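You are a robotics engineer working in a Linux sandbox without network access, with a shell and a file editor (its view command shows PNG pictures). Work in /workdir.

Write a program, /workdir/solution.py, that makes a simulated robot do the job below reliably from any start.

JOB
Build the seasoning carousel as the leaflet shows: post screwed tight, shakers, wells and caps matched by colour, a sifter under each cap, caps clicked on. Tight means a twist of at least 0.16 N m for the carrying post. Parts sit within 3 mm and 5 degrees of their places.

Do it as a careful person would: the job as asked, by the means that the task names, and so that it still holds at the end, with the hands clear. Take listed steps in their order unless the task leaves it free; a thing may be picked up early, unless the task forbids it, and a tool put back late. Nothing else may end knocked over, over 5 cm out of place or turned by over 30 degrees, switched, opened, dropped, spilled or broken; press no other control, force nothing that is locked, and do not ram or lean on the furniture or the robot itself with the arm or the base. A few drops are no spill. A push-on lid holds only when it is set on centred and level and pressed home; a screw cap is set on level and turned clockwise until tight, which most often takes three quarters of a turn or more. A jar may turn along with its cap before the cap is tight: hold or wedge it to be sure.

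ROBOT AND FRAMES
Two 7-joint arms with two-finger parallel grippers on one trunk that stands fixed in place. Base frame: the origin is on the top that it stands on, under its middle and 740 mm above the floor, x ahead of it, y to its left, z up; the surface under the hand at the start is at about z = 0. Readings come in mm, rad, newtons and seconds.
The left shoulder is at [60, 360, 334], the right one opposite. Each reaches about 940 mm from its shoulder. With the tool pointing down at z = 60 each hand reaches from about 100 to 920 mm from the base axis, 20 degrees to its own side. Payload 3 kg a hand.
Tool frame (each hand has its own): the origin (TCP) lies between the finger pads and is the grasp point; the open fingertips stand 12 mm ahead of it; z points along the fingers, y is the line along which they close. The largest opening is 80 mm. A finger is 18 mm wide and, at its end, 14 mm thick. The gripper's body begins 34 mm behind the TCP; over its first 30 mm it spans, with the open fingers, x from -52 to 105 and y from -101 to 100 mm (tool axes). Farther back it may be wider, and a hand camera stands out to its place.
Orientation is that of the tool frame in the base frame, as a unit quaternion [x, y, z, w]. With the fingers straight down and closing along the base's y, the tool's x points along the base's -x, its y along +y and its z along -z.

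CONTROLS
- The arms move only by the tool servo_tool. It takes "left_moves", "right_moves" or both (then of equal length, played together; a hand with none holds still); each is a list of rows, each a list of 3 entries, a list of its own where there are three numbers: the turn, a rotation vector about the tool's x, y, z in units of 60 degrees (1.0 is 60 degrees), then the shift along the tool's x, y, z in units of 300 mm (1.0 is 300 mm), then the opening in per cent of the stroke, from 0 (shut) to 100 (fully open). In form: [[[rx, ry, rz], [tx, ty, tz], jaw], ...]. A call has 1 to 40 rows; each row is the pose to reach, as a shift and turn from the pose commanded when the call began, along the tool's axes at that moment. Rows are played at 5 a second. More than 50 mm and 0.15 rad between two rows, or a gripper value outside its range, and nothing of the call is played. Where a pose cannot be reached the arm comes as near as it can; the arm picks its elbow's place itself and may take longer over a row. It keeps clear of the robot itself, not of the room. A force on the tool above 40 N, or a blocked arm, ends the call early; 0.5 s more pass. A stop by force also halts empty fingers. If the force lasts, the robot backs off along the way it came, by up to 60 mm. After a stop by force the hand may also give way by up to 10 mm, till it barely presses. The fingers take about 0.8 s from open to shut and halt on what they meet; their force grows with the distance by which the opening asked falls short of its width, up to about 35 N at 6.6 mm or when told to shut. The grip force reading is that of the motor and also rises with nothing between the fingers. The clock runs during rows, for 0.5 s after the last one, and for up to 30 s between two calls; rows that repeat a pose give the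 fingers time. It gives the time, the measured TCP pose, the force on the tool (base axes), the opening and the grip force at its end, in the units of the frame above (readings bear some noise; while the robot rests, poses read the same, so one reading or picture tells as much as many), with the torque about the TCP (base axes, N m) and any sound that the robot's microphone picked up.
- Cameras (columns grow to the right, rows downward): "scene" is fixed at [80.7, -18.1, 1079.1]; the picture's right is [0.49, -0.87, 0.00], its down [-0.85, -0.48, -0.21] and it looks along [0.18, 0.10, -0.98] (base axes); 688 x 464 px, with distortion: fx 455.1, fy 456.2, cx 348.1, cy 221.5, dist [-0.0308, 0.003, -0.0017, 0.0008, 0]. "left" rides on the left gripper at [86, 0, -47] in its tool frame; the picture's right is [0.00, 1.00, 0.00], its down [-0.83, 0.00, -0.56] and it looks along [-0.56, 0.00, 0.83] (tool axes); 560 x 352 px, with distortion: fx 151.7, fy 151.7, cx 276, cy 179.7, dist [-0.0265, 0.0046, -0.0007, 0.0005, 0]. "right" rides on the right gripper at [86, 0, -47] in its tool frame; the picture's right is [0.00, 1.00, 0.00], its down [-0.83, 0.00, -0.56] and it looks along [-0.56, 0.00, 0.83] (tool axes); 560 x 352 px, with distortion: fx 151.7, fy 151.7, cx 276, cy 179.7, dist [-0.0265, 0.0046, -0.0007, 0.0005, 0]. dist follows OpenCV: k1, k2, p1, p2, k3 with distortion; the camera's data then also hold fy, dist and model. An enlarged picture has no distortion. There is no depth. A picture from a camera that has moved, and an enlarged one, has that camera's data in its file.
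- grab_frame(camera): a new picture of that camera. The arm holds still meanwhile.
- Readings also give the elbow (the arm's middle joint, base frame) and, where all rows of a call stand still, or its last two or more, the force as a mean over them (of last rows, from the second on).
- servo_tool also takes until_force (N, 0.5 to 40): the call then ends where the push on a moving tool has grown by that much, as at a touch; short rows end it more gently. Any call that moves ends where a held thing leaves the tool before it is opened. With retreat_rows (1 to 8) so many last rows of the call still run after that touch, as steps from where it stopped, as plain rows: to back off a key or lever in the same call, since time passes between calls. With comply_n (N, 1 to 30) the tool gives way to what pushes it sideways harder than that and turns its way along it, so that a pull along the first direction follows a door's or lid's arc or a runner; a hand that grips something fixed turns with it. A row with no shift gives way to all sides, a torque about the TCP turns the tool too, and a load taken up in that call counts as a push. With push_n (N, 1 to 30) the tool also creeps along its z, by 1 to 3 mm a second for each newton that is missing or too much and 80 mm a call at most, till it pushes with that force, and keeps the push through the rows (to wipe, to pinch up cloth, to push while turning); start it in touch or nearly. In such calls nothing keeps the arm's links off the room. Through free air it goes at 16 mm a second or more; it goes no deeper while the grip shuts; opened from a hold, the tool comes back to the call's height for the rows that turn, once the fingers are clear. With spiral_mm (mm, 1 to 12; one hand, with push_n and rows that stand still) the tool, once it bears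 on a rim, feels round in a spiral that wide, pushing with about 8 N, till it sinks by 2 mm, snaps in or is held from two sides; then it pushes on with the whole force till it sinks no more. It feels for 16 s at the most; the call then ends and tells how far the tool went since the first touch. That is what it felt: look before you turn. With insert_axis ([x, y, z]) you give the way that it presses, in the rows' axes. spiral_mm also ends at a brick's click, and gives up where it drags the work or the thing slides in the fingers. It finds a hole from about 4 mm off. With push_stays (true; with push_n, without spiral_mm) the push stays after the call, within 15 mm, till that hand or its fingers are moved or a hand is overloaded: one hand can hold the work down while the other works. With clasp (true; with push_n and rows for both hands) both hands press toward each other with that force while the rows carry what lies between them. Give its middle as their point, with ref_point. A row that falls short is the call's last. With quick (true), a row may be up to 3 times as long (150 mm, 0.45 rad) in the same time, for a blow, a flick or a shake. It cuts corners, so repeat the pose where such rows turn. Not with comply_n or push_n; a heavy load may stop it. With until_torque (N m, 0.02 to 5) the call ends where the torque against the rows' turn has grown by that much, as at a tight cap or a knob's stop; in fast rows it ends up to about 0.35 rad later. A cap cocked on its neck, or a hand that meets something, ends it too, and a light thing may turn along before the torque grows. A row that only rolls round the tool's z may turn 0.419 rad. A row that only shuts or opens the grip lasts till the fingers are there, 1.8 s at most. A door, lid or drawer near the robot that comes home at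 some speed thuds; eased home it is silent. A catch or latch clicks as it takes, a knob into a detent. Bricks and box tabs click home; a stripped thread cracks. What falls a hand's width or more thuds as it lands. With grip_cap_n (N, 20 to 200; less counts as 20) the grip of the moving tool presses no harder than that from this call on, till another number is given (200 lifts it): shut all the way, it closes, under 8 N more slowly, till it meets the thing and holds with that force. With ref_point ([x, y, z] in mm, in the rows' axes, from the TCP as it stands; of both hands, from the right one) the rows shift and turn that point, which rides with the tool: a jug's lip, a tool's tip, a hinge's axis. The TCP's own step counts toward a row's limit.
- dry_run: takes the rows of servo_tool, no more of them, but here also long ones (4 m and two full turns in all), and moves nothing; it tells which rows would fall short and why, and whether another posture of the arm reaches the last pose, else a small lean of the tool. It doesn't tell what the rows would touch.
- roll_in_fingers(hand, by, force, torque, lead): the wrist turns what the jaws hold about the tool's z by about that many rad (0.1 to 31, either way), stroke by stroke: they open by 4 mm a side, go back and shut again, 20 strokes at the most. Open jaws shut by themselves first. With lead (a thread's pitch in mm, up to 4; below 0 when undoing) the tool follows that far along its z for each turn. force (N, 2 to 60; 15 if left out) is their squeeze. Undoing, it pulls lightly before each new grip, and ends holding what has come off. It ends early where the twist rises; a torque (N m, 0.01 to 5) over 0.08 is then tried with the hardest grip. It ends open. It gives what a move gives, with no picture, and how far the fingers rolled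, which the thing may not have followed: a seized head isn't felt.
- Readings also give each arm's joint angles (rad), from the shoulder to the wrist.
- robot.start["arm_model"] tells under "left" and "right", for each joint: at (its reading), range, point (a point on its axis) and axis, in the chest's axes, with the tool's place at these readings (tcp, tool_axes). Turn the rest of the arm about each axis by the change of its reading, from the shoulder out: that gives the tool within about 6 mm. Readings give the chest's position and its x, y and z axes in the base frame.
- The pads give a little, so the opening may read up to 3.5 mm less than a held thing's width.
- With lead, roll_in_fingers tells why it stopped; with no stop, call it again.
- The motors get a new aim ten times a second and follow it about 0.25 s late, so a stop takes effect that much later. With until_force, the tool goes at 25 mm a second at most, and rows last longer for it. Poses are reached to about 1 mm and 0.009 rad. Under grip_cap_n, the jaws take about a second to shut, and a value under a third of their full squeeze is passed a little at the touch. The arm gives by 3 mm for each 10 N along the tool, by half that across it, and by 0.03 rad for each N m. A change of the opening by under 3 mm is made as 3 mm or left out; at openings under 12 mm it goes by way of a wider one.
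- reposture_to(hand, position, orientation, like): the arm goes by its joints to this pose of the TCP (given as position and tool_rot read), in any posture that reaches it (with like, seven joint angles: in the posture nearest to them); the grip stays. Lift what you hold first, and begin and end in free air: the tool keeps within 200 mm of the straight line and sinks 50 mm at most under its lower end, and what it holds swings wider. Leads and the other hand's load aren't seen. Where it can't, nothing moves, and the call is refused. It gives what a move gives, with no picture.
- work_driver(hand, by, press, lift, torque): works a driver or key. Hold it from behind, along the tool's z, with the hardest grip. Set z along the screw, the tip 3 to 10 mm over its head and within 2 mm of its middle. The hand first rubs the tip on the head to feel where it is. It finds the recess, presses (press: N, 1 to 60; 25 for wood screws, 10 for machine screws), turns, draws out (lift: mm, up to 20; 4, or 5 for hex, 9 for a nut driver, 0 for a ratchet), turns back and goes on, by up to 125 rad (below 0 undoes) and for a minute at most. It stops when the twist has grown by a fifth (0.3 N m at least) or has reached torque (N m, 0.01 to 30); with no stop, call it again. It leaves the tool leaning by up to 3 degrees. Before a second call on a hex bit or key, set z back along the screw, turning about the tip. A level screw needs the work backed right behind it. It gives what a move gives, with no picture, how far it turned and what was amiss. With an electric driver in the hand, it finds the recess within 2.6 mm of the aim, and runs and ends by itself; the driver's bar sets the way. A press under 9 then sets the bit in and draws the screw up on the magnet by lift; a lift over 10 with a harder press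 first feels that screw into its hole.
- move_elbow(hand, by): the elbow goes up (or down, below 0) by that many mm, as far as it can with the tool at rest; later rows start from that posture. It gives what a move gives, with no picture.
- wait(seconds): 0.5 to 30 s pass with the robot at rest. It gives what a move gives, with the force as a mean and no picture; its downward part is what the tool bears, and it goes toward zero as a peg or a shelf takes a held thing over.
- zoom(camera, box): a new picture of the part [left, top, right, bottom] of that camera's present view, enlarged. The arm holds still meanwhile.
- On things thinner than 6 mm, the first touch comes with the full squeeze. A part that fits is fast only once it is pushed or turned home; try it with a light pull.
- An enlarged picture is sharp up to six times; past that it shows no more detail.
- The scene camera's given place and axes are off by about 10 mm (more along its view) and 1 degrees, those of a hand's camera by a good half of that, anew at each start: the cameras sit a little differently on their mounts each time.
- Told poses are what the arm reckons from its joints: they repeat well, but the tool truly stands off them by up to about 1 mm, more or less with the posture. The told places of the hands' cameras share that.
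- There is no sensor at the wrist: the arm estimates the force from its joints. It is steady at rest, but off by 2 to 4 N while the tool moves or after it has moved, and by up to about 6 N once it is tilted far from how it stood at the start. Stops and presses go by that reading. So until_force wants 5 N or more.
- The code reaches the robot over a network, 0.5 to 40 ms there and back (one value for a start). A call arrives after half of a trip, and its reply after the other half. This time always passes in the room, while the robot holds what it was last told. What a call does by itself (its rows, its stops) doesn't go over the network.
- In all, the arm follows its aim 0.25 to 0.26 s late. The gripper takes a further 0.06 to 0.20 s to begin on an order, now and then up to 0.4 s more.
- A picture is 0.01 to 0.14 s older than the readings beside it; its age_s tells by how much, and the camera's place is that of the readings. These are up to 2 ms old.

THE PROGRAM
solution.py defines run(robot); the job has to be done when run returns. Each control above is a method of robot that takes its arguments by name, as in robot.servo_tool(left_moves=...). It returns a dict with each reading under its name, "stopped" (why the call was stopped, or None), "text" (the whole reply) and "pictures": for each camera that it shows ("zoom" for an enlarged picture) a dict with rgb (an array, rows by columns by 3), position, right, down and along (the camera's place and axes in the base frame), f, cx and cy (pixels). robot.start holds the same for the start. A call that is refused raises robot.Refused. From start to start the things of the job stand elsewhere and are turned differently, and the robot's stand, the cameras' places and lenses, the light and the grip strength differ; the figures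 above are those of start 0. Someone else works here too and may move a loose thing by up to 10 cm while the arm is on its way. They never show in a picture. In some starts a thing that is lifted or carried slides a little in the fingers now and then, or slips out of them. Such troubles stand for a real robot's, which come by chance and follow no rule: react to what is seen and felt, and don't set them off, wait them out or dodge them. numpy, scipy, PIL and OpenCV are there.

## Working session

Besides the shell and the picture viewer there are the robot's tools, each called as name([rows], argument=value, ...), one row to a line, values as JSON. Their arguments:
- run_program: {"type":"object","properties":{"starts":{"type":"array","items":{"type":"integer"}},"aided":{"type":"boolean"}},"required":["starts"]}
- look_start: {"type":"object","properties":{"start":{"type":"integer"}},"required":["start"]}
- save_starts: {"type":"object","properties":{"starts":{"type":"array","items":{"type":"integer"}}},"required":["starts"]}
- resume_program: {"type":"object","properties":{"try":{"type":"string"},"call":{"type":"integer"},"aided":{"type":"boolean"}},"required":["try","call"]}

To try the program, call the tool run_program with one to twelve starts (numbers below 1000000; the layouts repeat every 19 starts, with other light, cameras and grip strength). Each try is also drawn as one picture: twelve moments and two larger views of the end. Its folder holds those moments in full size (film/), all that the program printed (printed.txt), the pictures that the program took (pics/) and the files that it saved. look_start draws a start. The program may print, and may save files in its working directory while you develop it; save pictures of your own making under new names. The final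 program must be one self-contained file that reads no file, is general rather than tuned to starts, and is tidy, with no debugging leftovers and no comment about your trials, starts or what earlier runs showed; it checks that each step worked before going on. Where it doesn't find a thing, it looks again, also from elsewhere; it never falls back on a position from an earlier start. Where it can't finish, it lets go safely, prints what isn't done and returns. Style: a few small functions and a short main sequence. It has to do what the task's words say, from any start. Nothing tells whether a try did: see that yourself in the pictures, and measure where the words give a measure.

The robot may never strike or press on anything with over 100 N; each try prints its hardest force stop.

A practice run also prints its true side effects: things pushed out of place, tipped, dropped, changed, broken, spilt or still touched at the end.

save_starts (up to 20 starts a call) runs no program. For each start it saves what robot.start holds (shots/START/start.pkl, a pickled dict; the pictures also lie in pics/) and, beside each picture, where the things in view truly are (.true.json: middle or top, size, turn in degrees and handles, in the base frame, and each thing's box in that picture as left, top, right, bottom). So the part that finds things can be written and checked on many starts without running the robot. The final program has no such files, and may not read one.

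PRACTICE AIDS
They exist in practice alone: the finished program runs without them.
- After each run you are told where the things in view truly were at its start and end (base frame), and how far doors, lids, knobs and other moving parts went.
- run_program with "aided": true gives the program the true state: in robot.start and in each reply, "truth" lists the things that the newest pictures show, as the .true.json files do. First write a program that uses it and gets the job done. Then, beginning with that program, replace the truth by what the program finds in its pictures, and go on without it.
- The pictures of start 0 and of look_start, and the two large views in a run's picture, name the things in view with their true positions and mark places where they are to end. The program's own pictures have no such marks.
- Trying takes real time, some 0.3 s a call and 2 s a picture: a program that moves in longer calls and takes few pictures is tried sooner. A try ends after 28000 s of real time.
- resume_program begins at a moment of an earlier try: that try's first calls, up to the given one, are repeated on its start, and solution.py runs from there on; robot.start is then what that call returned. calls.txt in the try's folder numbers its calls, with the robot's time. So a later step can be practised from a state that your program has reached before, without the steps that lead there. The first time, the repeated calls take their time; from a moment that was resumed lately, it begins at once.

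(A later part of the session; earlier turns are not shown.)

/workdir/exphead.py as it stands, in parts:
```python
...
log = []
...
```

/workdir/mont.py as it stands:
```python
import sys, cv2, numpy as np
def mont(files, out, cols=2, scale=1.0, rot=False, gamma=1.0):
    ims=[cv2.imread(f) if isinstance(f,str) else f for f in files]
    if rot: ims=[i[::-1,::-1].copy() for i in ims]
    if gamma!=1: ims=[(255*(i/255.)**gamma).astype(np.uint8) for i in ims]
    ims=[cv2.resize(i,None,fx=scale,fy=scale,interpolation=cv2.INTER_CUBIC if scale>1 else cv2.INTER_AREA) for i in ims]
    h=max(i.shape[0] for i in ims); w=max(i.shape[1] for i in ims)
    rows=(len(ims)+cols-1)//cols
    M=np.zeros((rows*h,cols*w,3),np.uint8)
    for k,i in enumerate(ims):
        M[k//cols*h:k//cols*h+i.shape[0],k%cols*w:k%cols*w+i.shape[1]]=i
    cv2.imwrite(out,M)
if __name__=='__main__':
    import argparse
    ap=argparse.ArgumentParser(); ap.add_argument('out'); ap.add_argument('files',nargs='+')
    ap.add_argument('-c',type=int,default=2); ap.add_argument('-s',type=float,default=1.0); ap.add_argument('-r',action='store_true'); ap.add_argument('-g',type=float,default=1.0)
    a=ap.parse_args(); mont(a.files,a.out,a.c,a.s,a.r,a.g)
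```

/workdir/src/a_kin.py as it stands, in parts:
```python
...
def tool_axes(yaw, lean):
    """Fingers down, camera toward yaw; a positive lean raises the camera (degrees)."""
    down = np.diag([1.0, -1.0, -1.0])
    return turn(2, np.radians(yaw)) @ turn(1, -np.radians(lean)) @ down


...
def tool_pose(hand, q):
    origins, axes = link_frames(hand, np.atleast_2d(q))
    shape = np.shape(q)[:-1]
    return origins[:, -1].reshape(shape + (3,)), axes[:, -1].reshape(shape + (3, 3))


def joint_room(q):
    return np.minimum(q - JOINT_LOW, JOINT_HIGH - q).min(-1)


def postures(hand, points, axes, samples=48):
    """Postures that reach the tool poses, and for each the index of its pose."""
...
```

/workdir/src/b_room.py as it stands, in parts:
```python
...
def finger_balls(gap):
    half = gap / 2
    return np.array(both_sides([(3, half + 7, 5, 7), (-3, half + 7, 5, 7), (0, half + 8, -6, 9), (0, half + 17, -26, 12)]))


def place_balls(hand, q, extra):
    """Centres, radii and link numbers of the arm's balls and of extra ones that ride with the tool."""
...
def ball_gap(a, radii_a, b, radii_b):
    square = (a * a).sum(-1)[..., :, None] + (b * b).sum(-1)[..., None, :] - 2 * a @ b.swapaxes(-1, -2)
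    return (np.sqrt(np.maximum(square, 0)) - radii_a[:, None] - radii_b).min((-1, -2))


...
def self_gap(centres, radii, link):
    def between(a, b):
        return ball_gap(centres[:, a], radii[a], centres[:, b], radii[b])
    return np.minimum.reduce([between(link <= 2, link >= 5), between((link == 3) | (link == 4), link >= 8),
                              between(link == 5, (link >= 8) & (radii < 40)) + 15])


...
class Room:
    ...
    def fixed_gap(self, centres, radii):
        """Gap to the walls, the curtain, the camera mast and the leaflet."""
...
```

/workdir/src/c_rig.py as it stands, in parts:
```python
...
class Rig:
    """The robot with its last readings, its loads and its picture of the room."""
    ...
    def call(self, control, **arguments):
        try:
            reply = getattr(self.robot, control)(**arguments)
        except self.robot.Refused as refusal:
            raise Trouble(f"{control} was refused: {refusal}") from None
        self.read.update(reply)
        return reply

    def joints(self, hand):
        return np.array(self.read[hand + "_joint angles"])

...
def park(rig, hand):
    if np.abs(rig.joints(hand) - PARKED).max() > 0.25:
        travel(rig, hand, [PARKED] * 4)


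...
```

View /workdir/tmp/a.png

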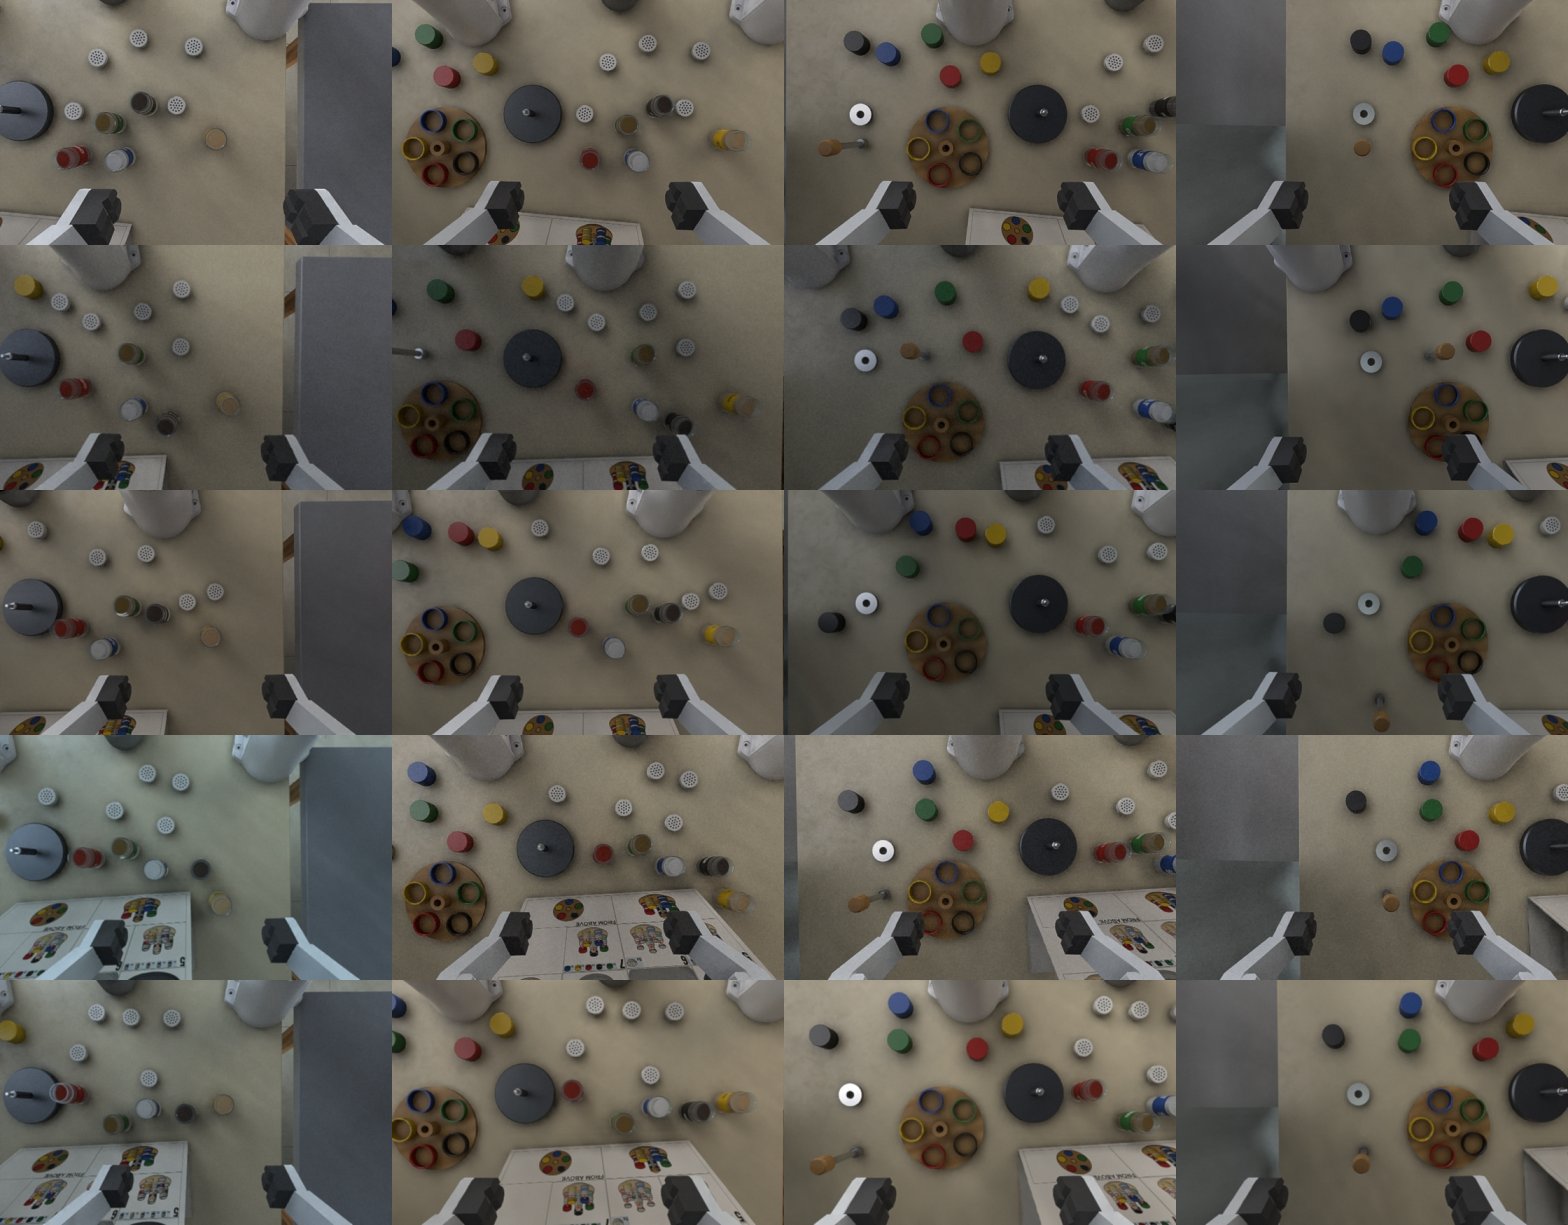

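View /workdir/tmp/b.png

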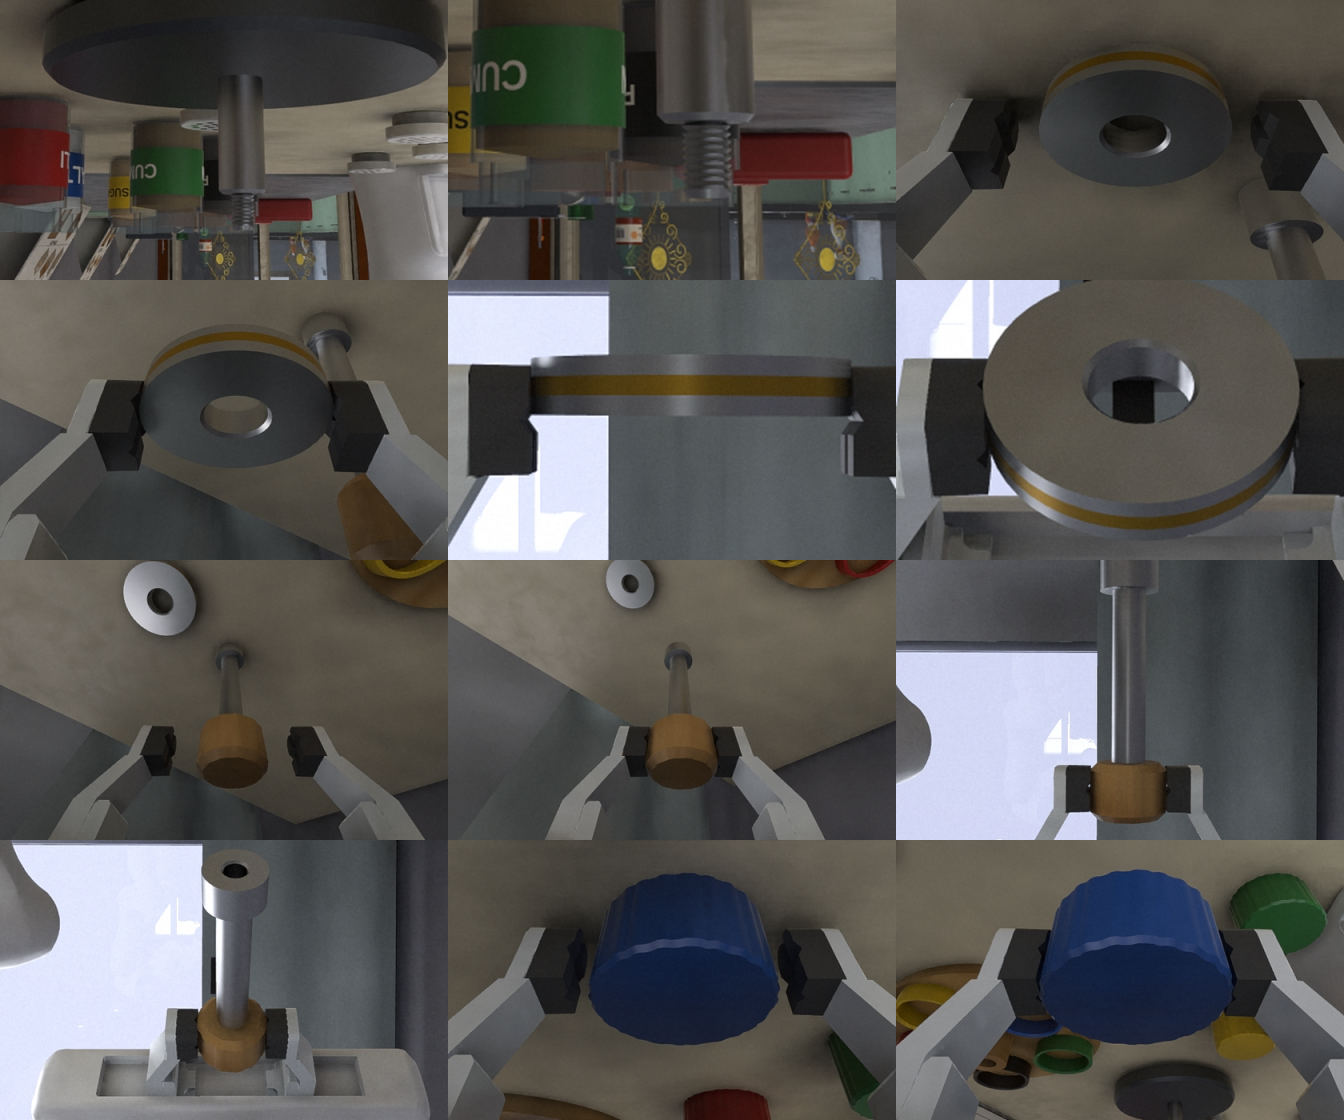

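```bash
cd /workdir && cat > exp.py <<'E'
def run(robot):
    rig = Rig(robot); foot = -210; out = []
    rig.room.right = foot - 622; rig.room.leaflet = (480, foot - 220, foot + 260)
    h = 'left'; park(rig, 'right'); rng = np.random.default_rng(3)
    def safe(Q):
        c, r, l = place_balls(h, Q, finger_balls(80)); m = l >= 3
        low = c[:, m, 2] - r[m]
        over = np.where(c[:, m, 1] - r[m] < 330, low - 90, low - 8).min(1)
        return (rig.room.fixed_gap(c[:, m], r[m]) > 15) & (over > 0) & (joint_room(Q) > .03), self_gap(c, r, l)
    calls = 0
    for it in range(1500):
        q0 = rig.joints(h)
        n = 200
        az = rng.uniform(0.2, 1.9, n); rad = rng.uniform(105, 260 if it % 4 else 420, n)
        Pt = np.c_[60 + rad * np.cos(az), 360 + rad * np.sin(az), rng.uniform(30, 170, n)]
        Q, i = postures(h, Pt, tool_axes(rng.uniform(0, 360, n), rng.uniform(-20, 60, n)), 24)
        Q = Q[rng.permutation(len(Q))[:1200]]
        ok, g = safe(Q); Q = Q[ok & (g > 0) & ((g < 45) | (it % 4 == 0))]
        Q = Q[np.argsort(np.abs(Q - q0).max(1))[:30]]; Q = Q[rng.permutation(len(Q))]
        for q in Q[:30]:
            if np.abs(q - q0).max() > 0.9: q = q0 + (q - q0) * 0.9 / np.abs(q - q0).max()
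            ok, g = safe(np.linspace(q0, q, 14))
            if ok[1:].all() and g[1:].min() > -4: break
        else: continue
        p, r = tool_pose(h, q)
        try:
            res = rig.call('reposture_to', hand=h, position=p.tolist(), like=q.tolist(), orientation=Rotation.from_matrix(r).as_quat().tolist())
            out.append((q0, q, rig.joints(h), res['time_s'], res['stopped']))
            if res['stopped']: print(res['stopped'])
        except Trouble as e:
            out.append((q0, q, None, None, str(e)))
        calls += 1
        if calls >= 400: break
    print(calls, sum(o[2] is None for o in out))
    pickle.dump(out, open('log.pkl', 'wb'))
E
cat src/a_kin.py src/b_room.py src/c_rig.py exphead.py exp.py > solution.py
```

```text
(no output)
```

run_program(starts=[1], aided=true)

```text
start 1: the program ran to its end; ended at 670 s after 402 calls; force stops 1, the hardest at 104 N; side effects: none; picture: runs/012_start1/film.png
truly, at the start (base frame, mm): thrust bearing middle [301.0, -636.0, 5.0], turned -70.0 degrees; turntable middle [380.0, -425.0, 15.0], turned -70.0 degrees; salt shaker middle [406.0, 31.0, 34.0], turned -76.0 degrees; sifter middle [300.0, -86.0, 8.0], turned -66.0 degrees; sugar shaker middle [361.0, 238.0, 34.0], turned -125.0 degrees; sifter middle [178.0, -30.0, 8.0], turned -106.0 degrees; chilli shaker middle [402.0, -73.0, 34.0], turned -110.0 degrees; sifter middle [133.0, 64.0, 8.0], turned -81.0 degrees; pepper shaker middle [286.0, 82.0, 34.0], turned -97.0 degrees; sifter middle [287.0, 151.0, 8.0], turned -94.0 degrees; cumin shaker middle [328.0, 8.0, 34.0], turned -117.0 degrees; sifter middle [152.0, 190.0, 8.0], turned -68.0 degrees; carrying post middle [372.0, -633.0, 54.0], turned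 -79.0 degrees; shaker cap middle [157.0, -567.0, 11.0], turned -90.0 degrees; shaker cap middle [181.0, -323.0, 11.0], turned -111.0 degrees; shaker cap middle [211.0, -417.0, 11.0], turned -114.0 degrees
truly, at the end (base frame, mm): thrust bearing middle [301.0, -636.0, 5.0], turned -70.0 degrees; turntable middle [380.0, -425.0, 15.0], turned -70.0 degrees; salt shaker middle [406.0, 31.0, 34.0], turned -76.0 degrees; sifter middle [300.0, -86.0, 8.0], turned -66.0 degrees; sugar shaker middle [361.0, 238.0, 34.0], turned -125.0 degrees; sifter middle [178.0, -30.0, 8.0], turned -106.0 degrees; chilli shaker middle [402.0, -73.0, 34.0], turned -110.0 degrees; sifter middle [133.0, 64.0, 8.0], turned -81.0 degrees; pepper shaker middle [286.0, 82.0, 34.0], turned -97.0 degrees; sifter middle [287.0, 151.0, 8.0], turned -94.0 degrees; cumin shaker middle [328.0, 8.0, 34.0], turned -117.0 degrees; sifter middle [152.0, 190.0, 8.0], turned -68.0 degrees; carrying post middle [372.0, -633.0, 54.0], turned -79.0 degrees; shaker cap middle [157.0, -567.0, 11.0], turned -90.0 degrees; shaker cap middle [181.0, -323.0, 11.0], turned -111.0 degrees; shaker cap middle [211.0, -417.0, 11.0], turned -114.0 degrees
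stopped (left hand): the force on the tool passed its limit at 104 N (the readings are from after the stop); the commanded pose is now the measured one
400 42
```

```bash
cd /workdir && cat > tmp/t.py <<'E'
import pickle, numpy as np
exec(open('src/a_kin.py').read()+open('src/b_room.py').read())
np.set_printoptions(precision=2, suppress=True, linewidth=200)
out=pickle.load(open('runs/012_start1/log.pkl','rb'))
h='left'
def info(Q):
    c,r,l=place_balls(h,Q,finger_balls(80))
    def b(a,b_): return ball_gap(c[:,a],r[a],c[:,b_],r[b_])
    return self_gap(c,r,l), {f'{i}-{j}':b(l==i,l==j) for i in (0,1,2) for j in (5,6,8,9)}, (c[:,l>=3,2]-r[l>=3]).min(1)
from collections import Counter
print(Counter(o[4] for o in out))
for k,(q0,q,q1,t,s) in enumerate(out):
    if s:
        L=np.linspace(q0,q,20)
        g,d,low=info(L)
        p=tool_pose(h,L)[0]
        key=min(d,key=lambda k:d[k].min())
        print(k,'REF' if q1 is None else 'STOP','g0 %.0f g1 %.0f min %.0f'%(g[0],g[-1],g.min()),key,'low %.0f %.0f %.0f'%(low[0],low[-1],low.min()),'sink %.0f'%(min(p[0,2],p[-1,2])-p[:,2].min()),'jr %.2f'%joint_room(q),q, '' if q1 is None else q1)
ok=[(info(np.linspace(o[0],o[1],20))[0]) for o in out if not o[4]]
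print('accepted min gaps',np.sort([g.min() for g in ok])[:60])
dev=np.array([np.abs(o[2]-o[1]).max() for o in out if not o[4]]); print(np.sort(dev)[::-1][:30])
E
python tmp/t.py
```

```text
Counter({None: 357, 'reposture_to was refused: it found no way there; nothing moved': 42, 'stopped (left hand): the force on the tool passed its limit at 104 N (the readings are from after the stop); the commanded pose is now the measured one': 1})
30 REF g0 24 g1 20 min 19 1-8 low 145 139 138 sink 0 jr 0.05 [ 0.82  1.06 -1.88  2.98  0.92  1.63 -0.44] 
40 REF g0 30 g1 7 min 7 1-8 low 94 118 94 sink 0 jr 0.10 [ 0.69  0.83 -1.58  2.94  0.62  1.56 -0.67] 
46 REF g0 21 g1 16 min 16 1-8 low 99 97 91 sink 5 jr 0.03 [ 0.77 -0.41 -1.64  2.86  2.63 -0.54 -2.04] 
49 REF g0 26 g1 19 min 19 1-8 low 50 109 50 sink 0 jr 0.15 [-0.45 -0.24 -1.2   2.85  2.62 -0.42 -0.9 ] 
54 REF g0 24 g1 8 min 8 1-6 low 69 74 69 sink 0 jr 0.06 [ 1.2  -0.26 -1.46  2.98  2.18 -0.34  1.41] 
61 REF g0 26 g1 23 min 21 0-8 low 58 72 57 sink 1 jr 0.12 [ 1.6  -0.01 -2.32  2.91  2.63 -0.18 -1.46] 
88 REF g0 21 g1 22 min 21 1-8 low 50 133 50 sink 0 jr 0.12 [ 1.3   1.35 -1.65  2.92  0.94  1.78 -0.9 ] 
92 REF g0 24 g1 10 min 10 1-8 low 41 110 41 sink 0 jr 0.13 [ 1.17  1.03 -1.5   2.9   0.86  1.78 -0.67] 
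98 REF g0 24 g1 23 min 8 0-9 low 81 136 56 sink 17 jr 0.07 [ 0.03 -0.28 -0.61  2.97 -0.32  1.45 -0.03] 
134 REF g0 21 g1 21 min 21 0-9 low 140 60 60 sink 0 jr 0.03 [ 0.83  1.06 -1.2   3.    0.96  1.22 -1.13] 
153 REF g0 42 g1 20 min 20 0-9 low 55 56 46 sink 6 jr 0.09 [ 1.64 -0.13 -2.74  2.95 -0.46  1.08  0.02] 
165 REF g0 24 g1 11 min 11 0-9 low 157 73 73 sink 0 jr 0.15 [ 0.12  1.12 -1.33  2.89  1.06  1.84 -0.67] 
171 STOP g0 29 g1 22 min 21 0-9 low 103 20 20 sink 0 jr 0.56 [ 0.34  0.92 -1.01  2.48  0.48  0.6  -1.36] [ 0.43  0.84 -1.12  2.57  0.39  0.7  -1.19]
182 REF g0 21 g1 12 min 12 0-9 low 53 83 53 sink 0 jr 0.03 [ 0.63  0.84 -1.32  3.    0.57  1.2  -0.9 ] 
185 REF g0 37 g1 31 min 29 1-8 low 153 142 142 sink 0 jr 0.08 [-0.15  1.46 -1.64  2.96  1.3   2.46 -0.21] 
217 REF g0 24 g1 11 min 11 1-8 low 107 116 107 sink 0 jr 0.09 [ 1.47  0.62 -1.7   2.94  0.6   1.48 -0.44] 
230 REF g0 38 g1 8 min 8 1-8 low 50 118 50 sink 0 jr 0.10 [ 0.63  0.82 -1.58  2.94  0.6   1.54 -0.67] 
238 REF g0 30 g1 15 min 15 1-8 low 28 104 28 sink 0 jr 0.17 [ 1.34  1.52 -1.41  2.87  1.06  2.11 -0.9 ] 
244 REF g0 21 g1 27 min 21 0-8 low 117 28 26 sink 0 jr 0.12 [ 0.54  0.48 -0.94  2.91  0.65  1.04 -0.44] 
258 REF g0 43 g1 24 min 24 0-9 low 54 111 54 sink 0 jr 0.07 [ 0.5  -0.67 -1.58  2.96 -0.32  1.29  0.7 ] 
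266 REF g0 44 g1 18 min 18 1-8 low 107 129 107 sink 0 jr 0.13 [ 0.06 -1.24 -1.57  2.91 -0.83  1.73  0.93] 
268 REF g0 32 g1 18 min 18 1-5 low 71 46 46 sink 0 jr 0.16 [-0.49 -1.43 -2.12  2.87 -1.08  1.34  1.39] 
279 REF g0 30 g1 30 min 30 0-9 low 38 58 38 sink 0 jr 0.07 [ 0.48  0.65 -1.4   2.97  0.98  1.32 -0.44] 
284 REF g0 55 g1 22 min 22 0-9 low 114 39 39 sink 0 jr 0.18 [-0.07  0.64 -1.1   2.86  0.92  1.39 -0.42] 
308 REF g0 24 g1 21 min 21 0-9 low 141 22 22 sink 0 jr 0.20 [ 0.68  1.44 -1.05  2.84  1.22  1.65 -1.13] 
339 REF g0 26 g1 13 min 13 2-5 low 112 56 56 sink 0 jr 0.19 [-2.52  0.31  1.33  2.85 -1.73  0.37 -2.52] 
340 REF g0 26 g1 13 min 13 0-8 low 112 84 84 sink 0 jr 0.07 [-1.94  0.12  0.17  2.87 -2.8  -0.42 -2.93] 
341 REF g0 26 g1 7 min 7 2-6 low 112 101 101 sink 0 jr 0.14 [-2.55 -0.05  1.36  2.89 -2.64 -0.44 -2.73] 
343 REF g0 15 g1 15 min 8 2-6 low 75 35 30 sink 2 jr 0.08 [-1.82  0.46  1.29  2.95 -2.16  0.71 -0.71] 
348 REF g0 55 g1 26 min 26 0-8 low 20 81 20 sink 0 jr 0.09 [ 0.13  0.52 -1.47  2.86 -2.47 -0.49 -1.59] 
357 REF g0 30 g1 6 min 6 1-6 low 113 45 45 sink 0 jr 0.07 [ 0.26 -0.18 -2.18  2.97 -2.28  0.07 -1.4 ] 
358 REF g0 30 g1 23 min 23 0-8 low 113 73 73 sink 0 jr 0.16 [ 0.26 -0.43 -2.3   2.88 -2.6  -0.25 -2.59] 
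361 REF g0 26 g1 14 min 12 1-6 low 66 54 54 sink 0 jr 0.11 [ 0.19 -0.51 -1.9   2.92 -2.42  0.3  -1.67] 
365 REF g0 43 g1 13 min 13 0-8 low 95 37 37 sink 0 jr 0.04 [-1.69  0.11  0.02  3.   -2.74 -0.01 -0.67] 
369 REF g0 22 g1 6 min 6 1-5 low 44 31 31 sink 0 jr 0.07 [ 0.26  0.49 -1.02  2.89 -1.73 -0.51 -0.67] 
373 REF g0 22 g1 14 min 14 1-5 low 80 74 72 sink 1 jr 0.10 [ 0.32  0.17 -1.57  2.94 -2.28 -0.3  -1.54] 
381 REF g0 51 g1 12 min 12 1-5 low 29 93 29 sink 0 jr 0.16 [ 0.01 -0.16 -1.46  2.88 -2.07 -0.09 -3.09] 
382 REF g0 51 g1 3 min 3 0-8 low 29 41 26 sink 5 jr 0.13 [-1.16  0.25  0.01  2.91 -2.4  -0.22 -3.19] 
385 REF g0 46 g1 4 min 4 0-8 low 49 32 30 sink 1 jr 0.18 [-2.06  0.49  0.07  2.76 -2.5  -0.4  -3.2 ] 
386 REF g0 46 g1 28 min 21 0-8 low 49 38 37 sink 2 jr 0.15 [-1.71  0.25  0.38  2.89 -2.38 -0.12 -2.58] 
393 REF g0 47 g1 14 min 14 1-5 low 83 121 83 sink 0 jr 0.13 [-0.72 -0.42 -1.4   2.91 -2.24 -0.05 -2.97] 
396 REF g0 73 g1 22 min 22 0-8 low 71 39 37 sink 1 jr 0.17 [-1.41  0.53  0.31  2.7  -2.6  -0.41 -2.96] 
397 REF g0 73 g1 12 min 12 0-8 low 71 37 30 sink 6 jr 0.18 [-1.99  0.6   0.26  2.85 -2.14 -0.35 -3.42] 
accepted min gaps [10.61 12.57 15.37 16.39 16.89 17.05 17.07 17.99 18.2  20.4  20.62 20.66 20.66 20.66 20.66 20.66 20.66 20.66 20.66 20.66 20.66 20.66 20.66 20.66 20.66 20.66 20.66 20.66 20.66 20.66 20.66 20.66 20.66
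 20.66 20.66 20.66 20.66 20.66 20.66 20.66 20.67 20.67 20.67 20.67 20.67 20.67 20.67 20.67 20.67 20.67 20.67 20.7  20.71 20.8  20.8  20.8  20.8  20.8  20.8  20.8 ]
[0.29 0.24 0.23 0.17 0.17 0.16 0.16 0.15 0.13 0.12 0.11 0.11 0.11 0.11 0.11 0.11 0.1  0.09 0.09 0.09 0.09 0.09 0.09 0.08 0.08 0.08 0.08 0.08 0.08 0.08]
```

```bash
cd /workdir && cat >> tmp/t.py <<'E'
print('-----')
q0,q,q1,t,s=out[171]
for x in (q0,q,q1):
    p,r=tool_pose(h,x); print(x,p,r[:,2],r[:,1])
L=np.linspace(q0,q,8); g,d,low=info(L); print({k:v for k,v in d.items() if v.min()<60},low)
c,r,l=place_balls(h,q[None],finger_balls(80)); i=np.argsort(c[0,:,2]-r)[:14]; print(np.c_[c[0,i],r[i],l[i]])
rows=[]
for (q0,q,q1,t,s) in out:
    g,d,low=info(np.linspace(q0,q,10))
    rows.append([q1 is None]+[v[-1] for v in d.values()])
rows=np.array(rows); keys=list(d)
for j,k in enumerate(keys):
    others=np.delete(rows[:,1:],j,1).min(1)
    acc=np.sort(rows[rows[:,0]==0,1+j])[:8]
    ref=np.sort(rows[(rows[:,0]==1)&(rows[:,1+j]<others),1+j])
    print(k,'acc',acc.round(),'ref',ref.round())
E
python tmp/t.py | sed -n '/-----/,$p'; sed -n 168,180p runs/012_start1/calls.txt | cut -c1-250
```

```text
-----
[ 0.92  0.59 -1.64  3.    0.29  1.13 -0.67] [ 77.14 503.44 115.8 ] [-0.65 -0.44 -0.62] [-0.57  0.82  0.  ]
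[ 0.34  0.92 -1.01  2.48  0.48  0.6  -1.36] [255.4  719.85  32.72] [-0.57  0.16 -0.81] [0.28 0.96 0.  ]
[ 0.43  0.84 -1.12  2.57  0.39  0.7  -1.19] [220.52 693.09  60.72] [-0.62  0.08 -0.78] [0.11 0.99 0.01]
{'0-8': array([ 52.99,  84.  , 114.62, 144.35, 173.08, 200.79, 226.82, 250.51]), '0-9': array([ 35.79,  79.26, 120.99, 159.74, 195.56, 226.4 , 254.77, 280.24]), '1-5': array([ 55.63,  80.11, 105.65, 129.71, 144.54, 159.83, 175.45, 191.27]), '1-6': array([ 43.29,  65.57,  89.29, 114.09, 139.68, 165.85, 192.41, 219.2 ]), '1-8': array([ 49.3 ,  83.01, 116.65, 148.27, 183.27, 214.47, 243.27, 271.42]), '1-9': array([ 55.25,  97.46, 138.65, 175.49, 210.3 , 243.56, 275.35, 305.77])} [103.2   97.81  91.81  84.05  73.55  59.6   41.76  19.91]
[[ 60.   360.    10.    66.     0.  ]
 [ 15.   330.    15.    60.     0.  ]
 [ 15.   390.    15.    60.     0.  ]
 [-40.   330.    25.    60.     0.  ]
 [-40.   390.    25.    60.     0.  ]
 [ 60.   360.    46.67  66.     0.  ]
 [  0.   360.    75.    62.     0.  ]
 [ 60.   360.    83.33  66.     0.  ]
 [241.89 674.83  26.91   7.     9.  ]
 [267.89 765.16  26.91   7.     9.  ]
 [237.24 676.17  30.46   7.     9.  ]
 [263.24 766.5   30.46   7.     9.  ]
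 [245.53 672.74  37.56   9.     9.  ]
 [272.09 764.99  37.56   9.     9.  ]]
0-5 acc [ 78.  96. 107. 108. 109. 113. 115. 116.] ref []
0-6 acc [ 85.  92. 100. 111. 115. 118. 120. 123.] ref []
0-8 acc [23. 29. 29. 33. 35. 36. 36. 37.] ref [ 3.  4. 12. 13. 13. 22. 23. 27. 28. 29.]
0-9 acc [22. 24. 36. 36. 36. 38. 39. 40.] ref [11. 12. 20. 22. 22. 24. 29. 30.]
1-5 acc [21. 22. 22. 26. 30. 30. 34. 38.] ref [ 6. 12. 14. 14. 18.]
1-6 acc [17. 18. 22. 24. 26. 29. 30. 31.] ref [ 6.  8. 14. 42.]
1-8 acc [21. 22. 23. 26. 28. 28. 28. 30.] ref [ 7.  8. 10. 11. 15. 16. 18. 19. 20. 22. 23. 31.]
1-9 acc [47. 53. 55. 57. 62. 63. 64. 66.] ref []
2-5 acc [52. 73. 73. 73. 73. 73. 74. 74.] ref [13. 15.]
2-6 acc [11. 18. 23. 25. 45. 55. 69. 72.] ref [7.]
2-8 acc [25. 28. 44. 51. 54. 55. 74. 82.] ref []
2-9 acc [122. 130. 132. 142. 150. 160. 163. 166.] ref []
168 309.3 s reposture_to
169 310.7 s reposture_to
170 312.4 s reposture_to
171 314.6 s reposture_to
172 316.2 s reposture_to
173 317.9 s reposture_to
174 319.9 s reposture_to
175 321.6 s reposture_to
176 323.3 s reposture_to
177 325.5 s reposture_to
178 327.0 s reposture_to
179 328.5 s reposture_to
180 331.3 s reposture_to
```

```bash
cd /workdir && cat > tmp/t.py <<'E'
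import pickle, numpy as np, cv2, sys
sys.path.insert(0,'.')
from mont import mont
log,truth=pickle.load(open('runs/009_start0/log.pkl','rb'))
mont([l['pic']['rgb'][...,::-1] for l in log if l['tag']=='calib'][:6],'tmp/a.png',3,0.8,gamma=0.6)
for l in log:
    if l['tag']=='calib': print(l['hand'],l['pic']['position'],l['pic']['along'],l['pic']['f'],l['read'][l['hand']+'_position'])
E
python tmp/t.py
```

```text
left [275.4 190.3 247.4] [ 5.597e-01 -6.000e-04 -8.287e-01] 303.7 [359.7, 190.3, 199.8]
left [339.3 273.2 247.5] [ 0.1447 -0.544  -0.8266] 357.6 [359.8, 190.0, 200.1]
left [339.4 107.7 247.5] [ 0.1431  0.5407 -0.829 ] 359.9 [360.0, 190.1, 199.7]
left [245.6 190.2 172.2] [ 5.635e-01 -3.000e-04 -8.261e-01] 257.3 [330.1, 190.2, 125.0]
left [227.4 235.8 217.8] [ 0.2505 -0.2106 -0.9449] 366.5 [279.8, 190.3, 149.7]
left [215.6 134.8 197.2] [ 0.4323  0.3606 -0.8265] 345.8 [280.1, 189.9, 150.0]
right [273.7 190.7 246.6] [ 5.600e-01 -5.000e-04 -8.284e-01] 302.0 [360.0, 190.2, 199.5]
right [337.9 273.1 247.5] [ 0.1427 -0.5411 -0.8288] 360.1 [360.1, 189.8, 200.2]
right [336.9 107.2 246.9] [ 0.1482  0.5432 -0.8264] 358.3 [360.2, 190.1, 199.9]
right [243.9 190.8 171.8] [ 0.5614 -0.005  -0.8275] 258.1 [329.9, 189.7, 125.0]
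right [214.  246.5 197.5] [ 0.4288 -0.3657 -0.8261] 346.6 [279.7, 190.3, 150.6]
right [214.  135.6 197.1] [ 0.4316  0.3588 -0.8276] 345.8 [280.3, 190.3, 150.1]
```

View /workdir/tmp/a.png

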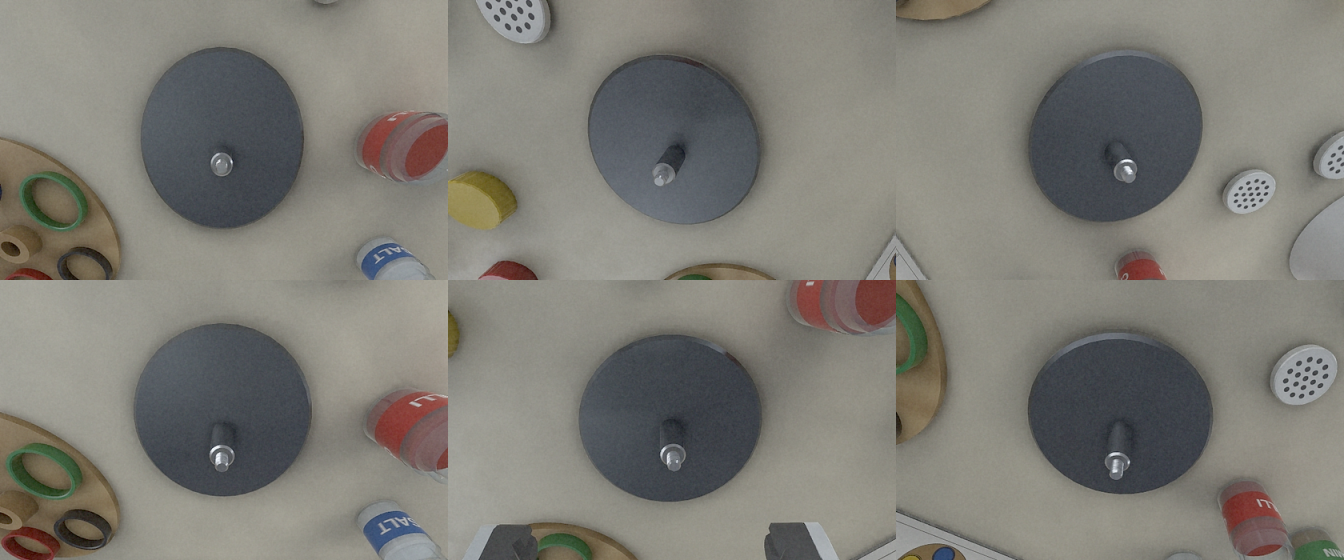

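```bash
cd /workdir && cat > tmp/t.py <<'E'
import pickle, numpy as np, cv2, sys
sys.path.insert(0,'.')
from mont import mont
log=pickle.load(open('runs/010_start1/log.pkl','rb'))
d={l['tag']:l for l in log}
mont([d[k]['pic']['rgb'][...,::-1] for k in ('foot_side','foot_side2','post_side','bearing_side')],'tmp/a.png',2,1.4,rot=True,gamma=0.6)
for k in ('foot_side','foot_side2','post_side','bearing_side'): print(k,d[k]['hand'],{a:b for a,b in d[k]['pic'].items() if a!='rgb'})
E
python tmp/t.py
```

```text
foot_side right {'position': array([ 320.1, -476.1,   65.6]), 'right': array([-1.    , -0.0016, -0.002 ]), 'down': array([-0.0024,  0.272 ,  0.9623]), 'along': array([-0.001 ,  0.9623, -0.272 ]), 'f': 939.0, 'cx': 211.3, 'cy': 26.5, 'age_s': 0.044}
foot_side2 right {'position': array([ 320.1, -476.1,   65.6]), 'right': array([-1.    , -0.0013, -0.0018]), 'down': array([-0.0021,  0.2721,  0.9623]), 'along': array([-8.000e-04,  9.623e-01, -2.721e-01]), 'f': 1966.3, 'cx': 130.3, 'cy': -297.4, 'age_s': 0.027}
post_side left {'position': array([379.8, 301.3, 279.9]), 'right': array([ 1.    ,  0.0046, -0.0018]), 'down': array([0.0018, 0.0072, 1.    ]), 'along': array([ 0.0047, -1.    ,  0.0072]), 'f': 777.2, 'cx': 285.3, 'cy': 183.6, 'age_s': 0.03}
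bearing_side left {'position': array([379.7, 301.6, 279.9]), 'right': array([ 1.    ,  0.0046, -0.0018]), 'down': array([0.0018, 0.007 , 1.    ]), 'along': array([ 0.0047, -1.    ,  0.007 ]), 'f': 1962.5, 'cx': 286.5, 'cy': 190.2, 'age_s': 0.041}
```

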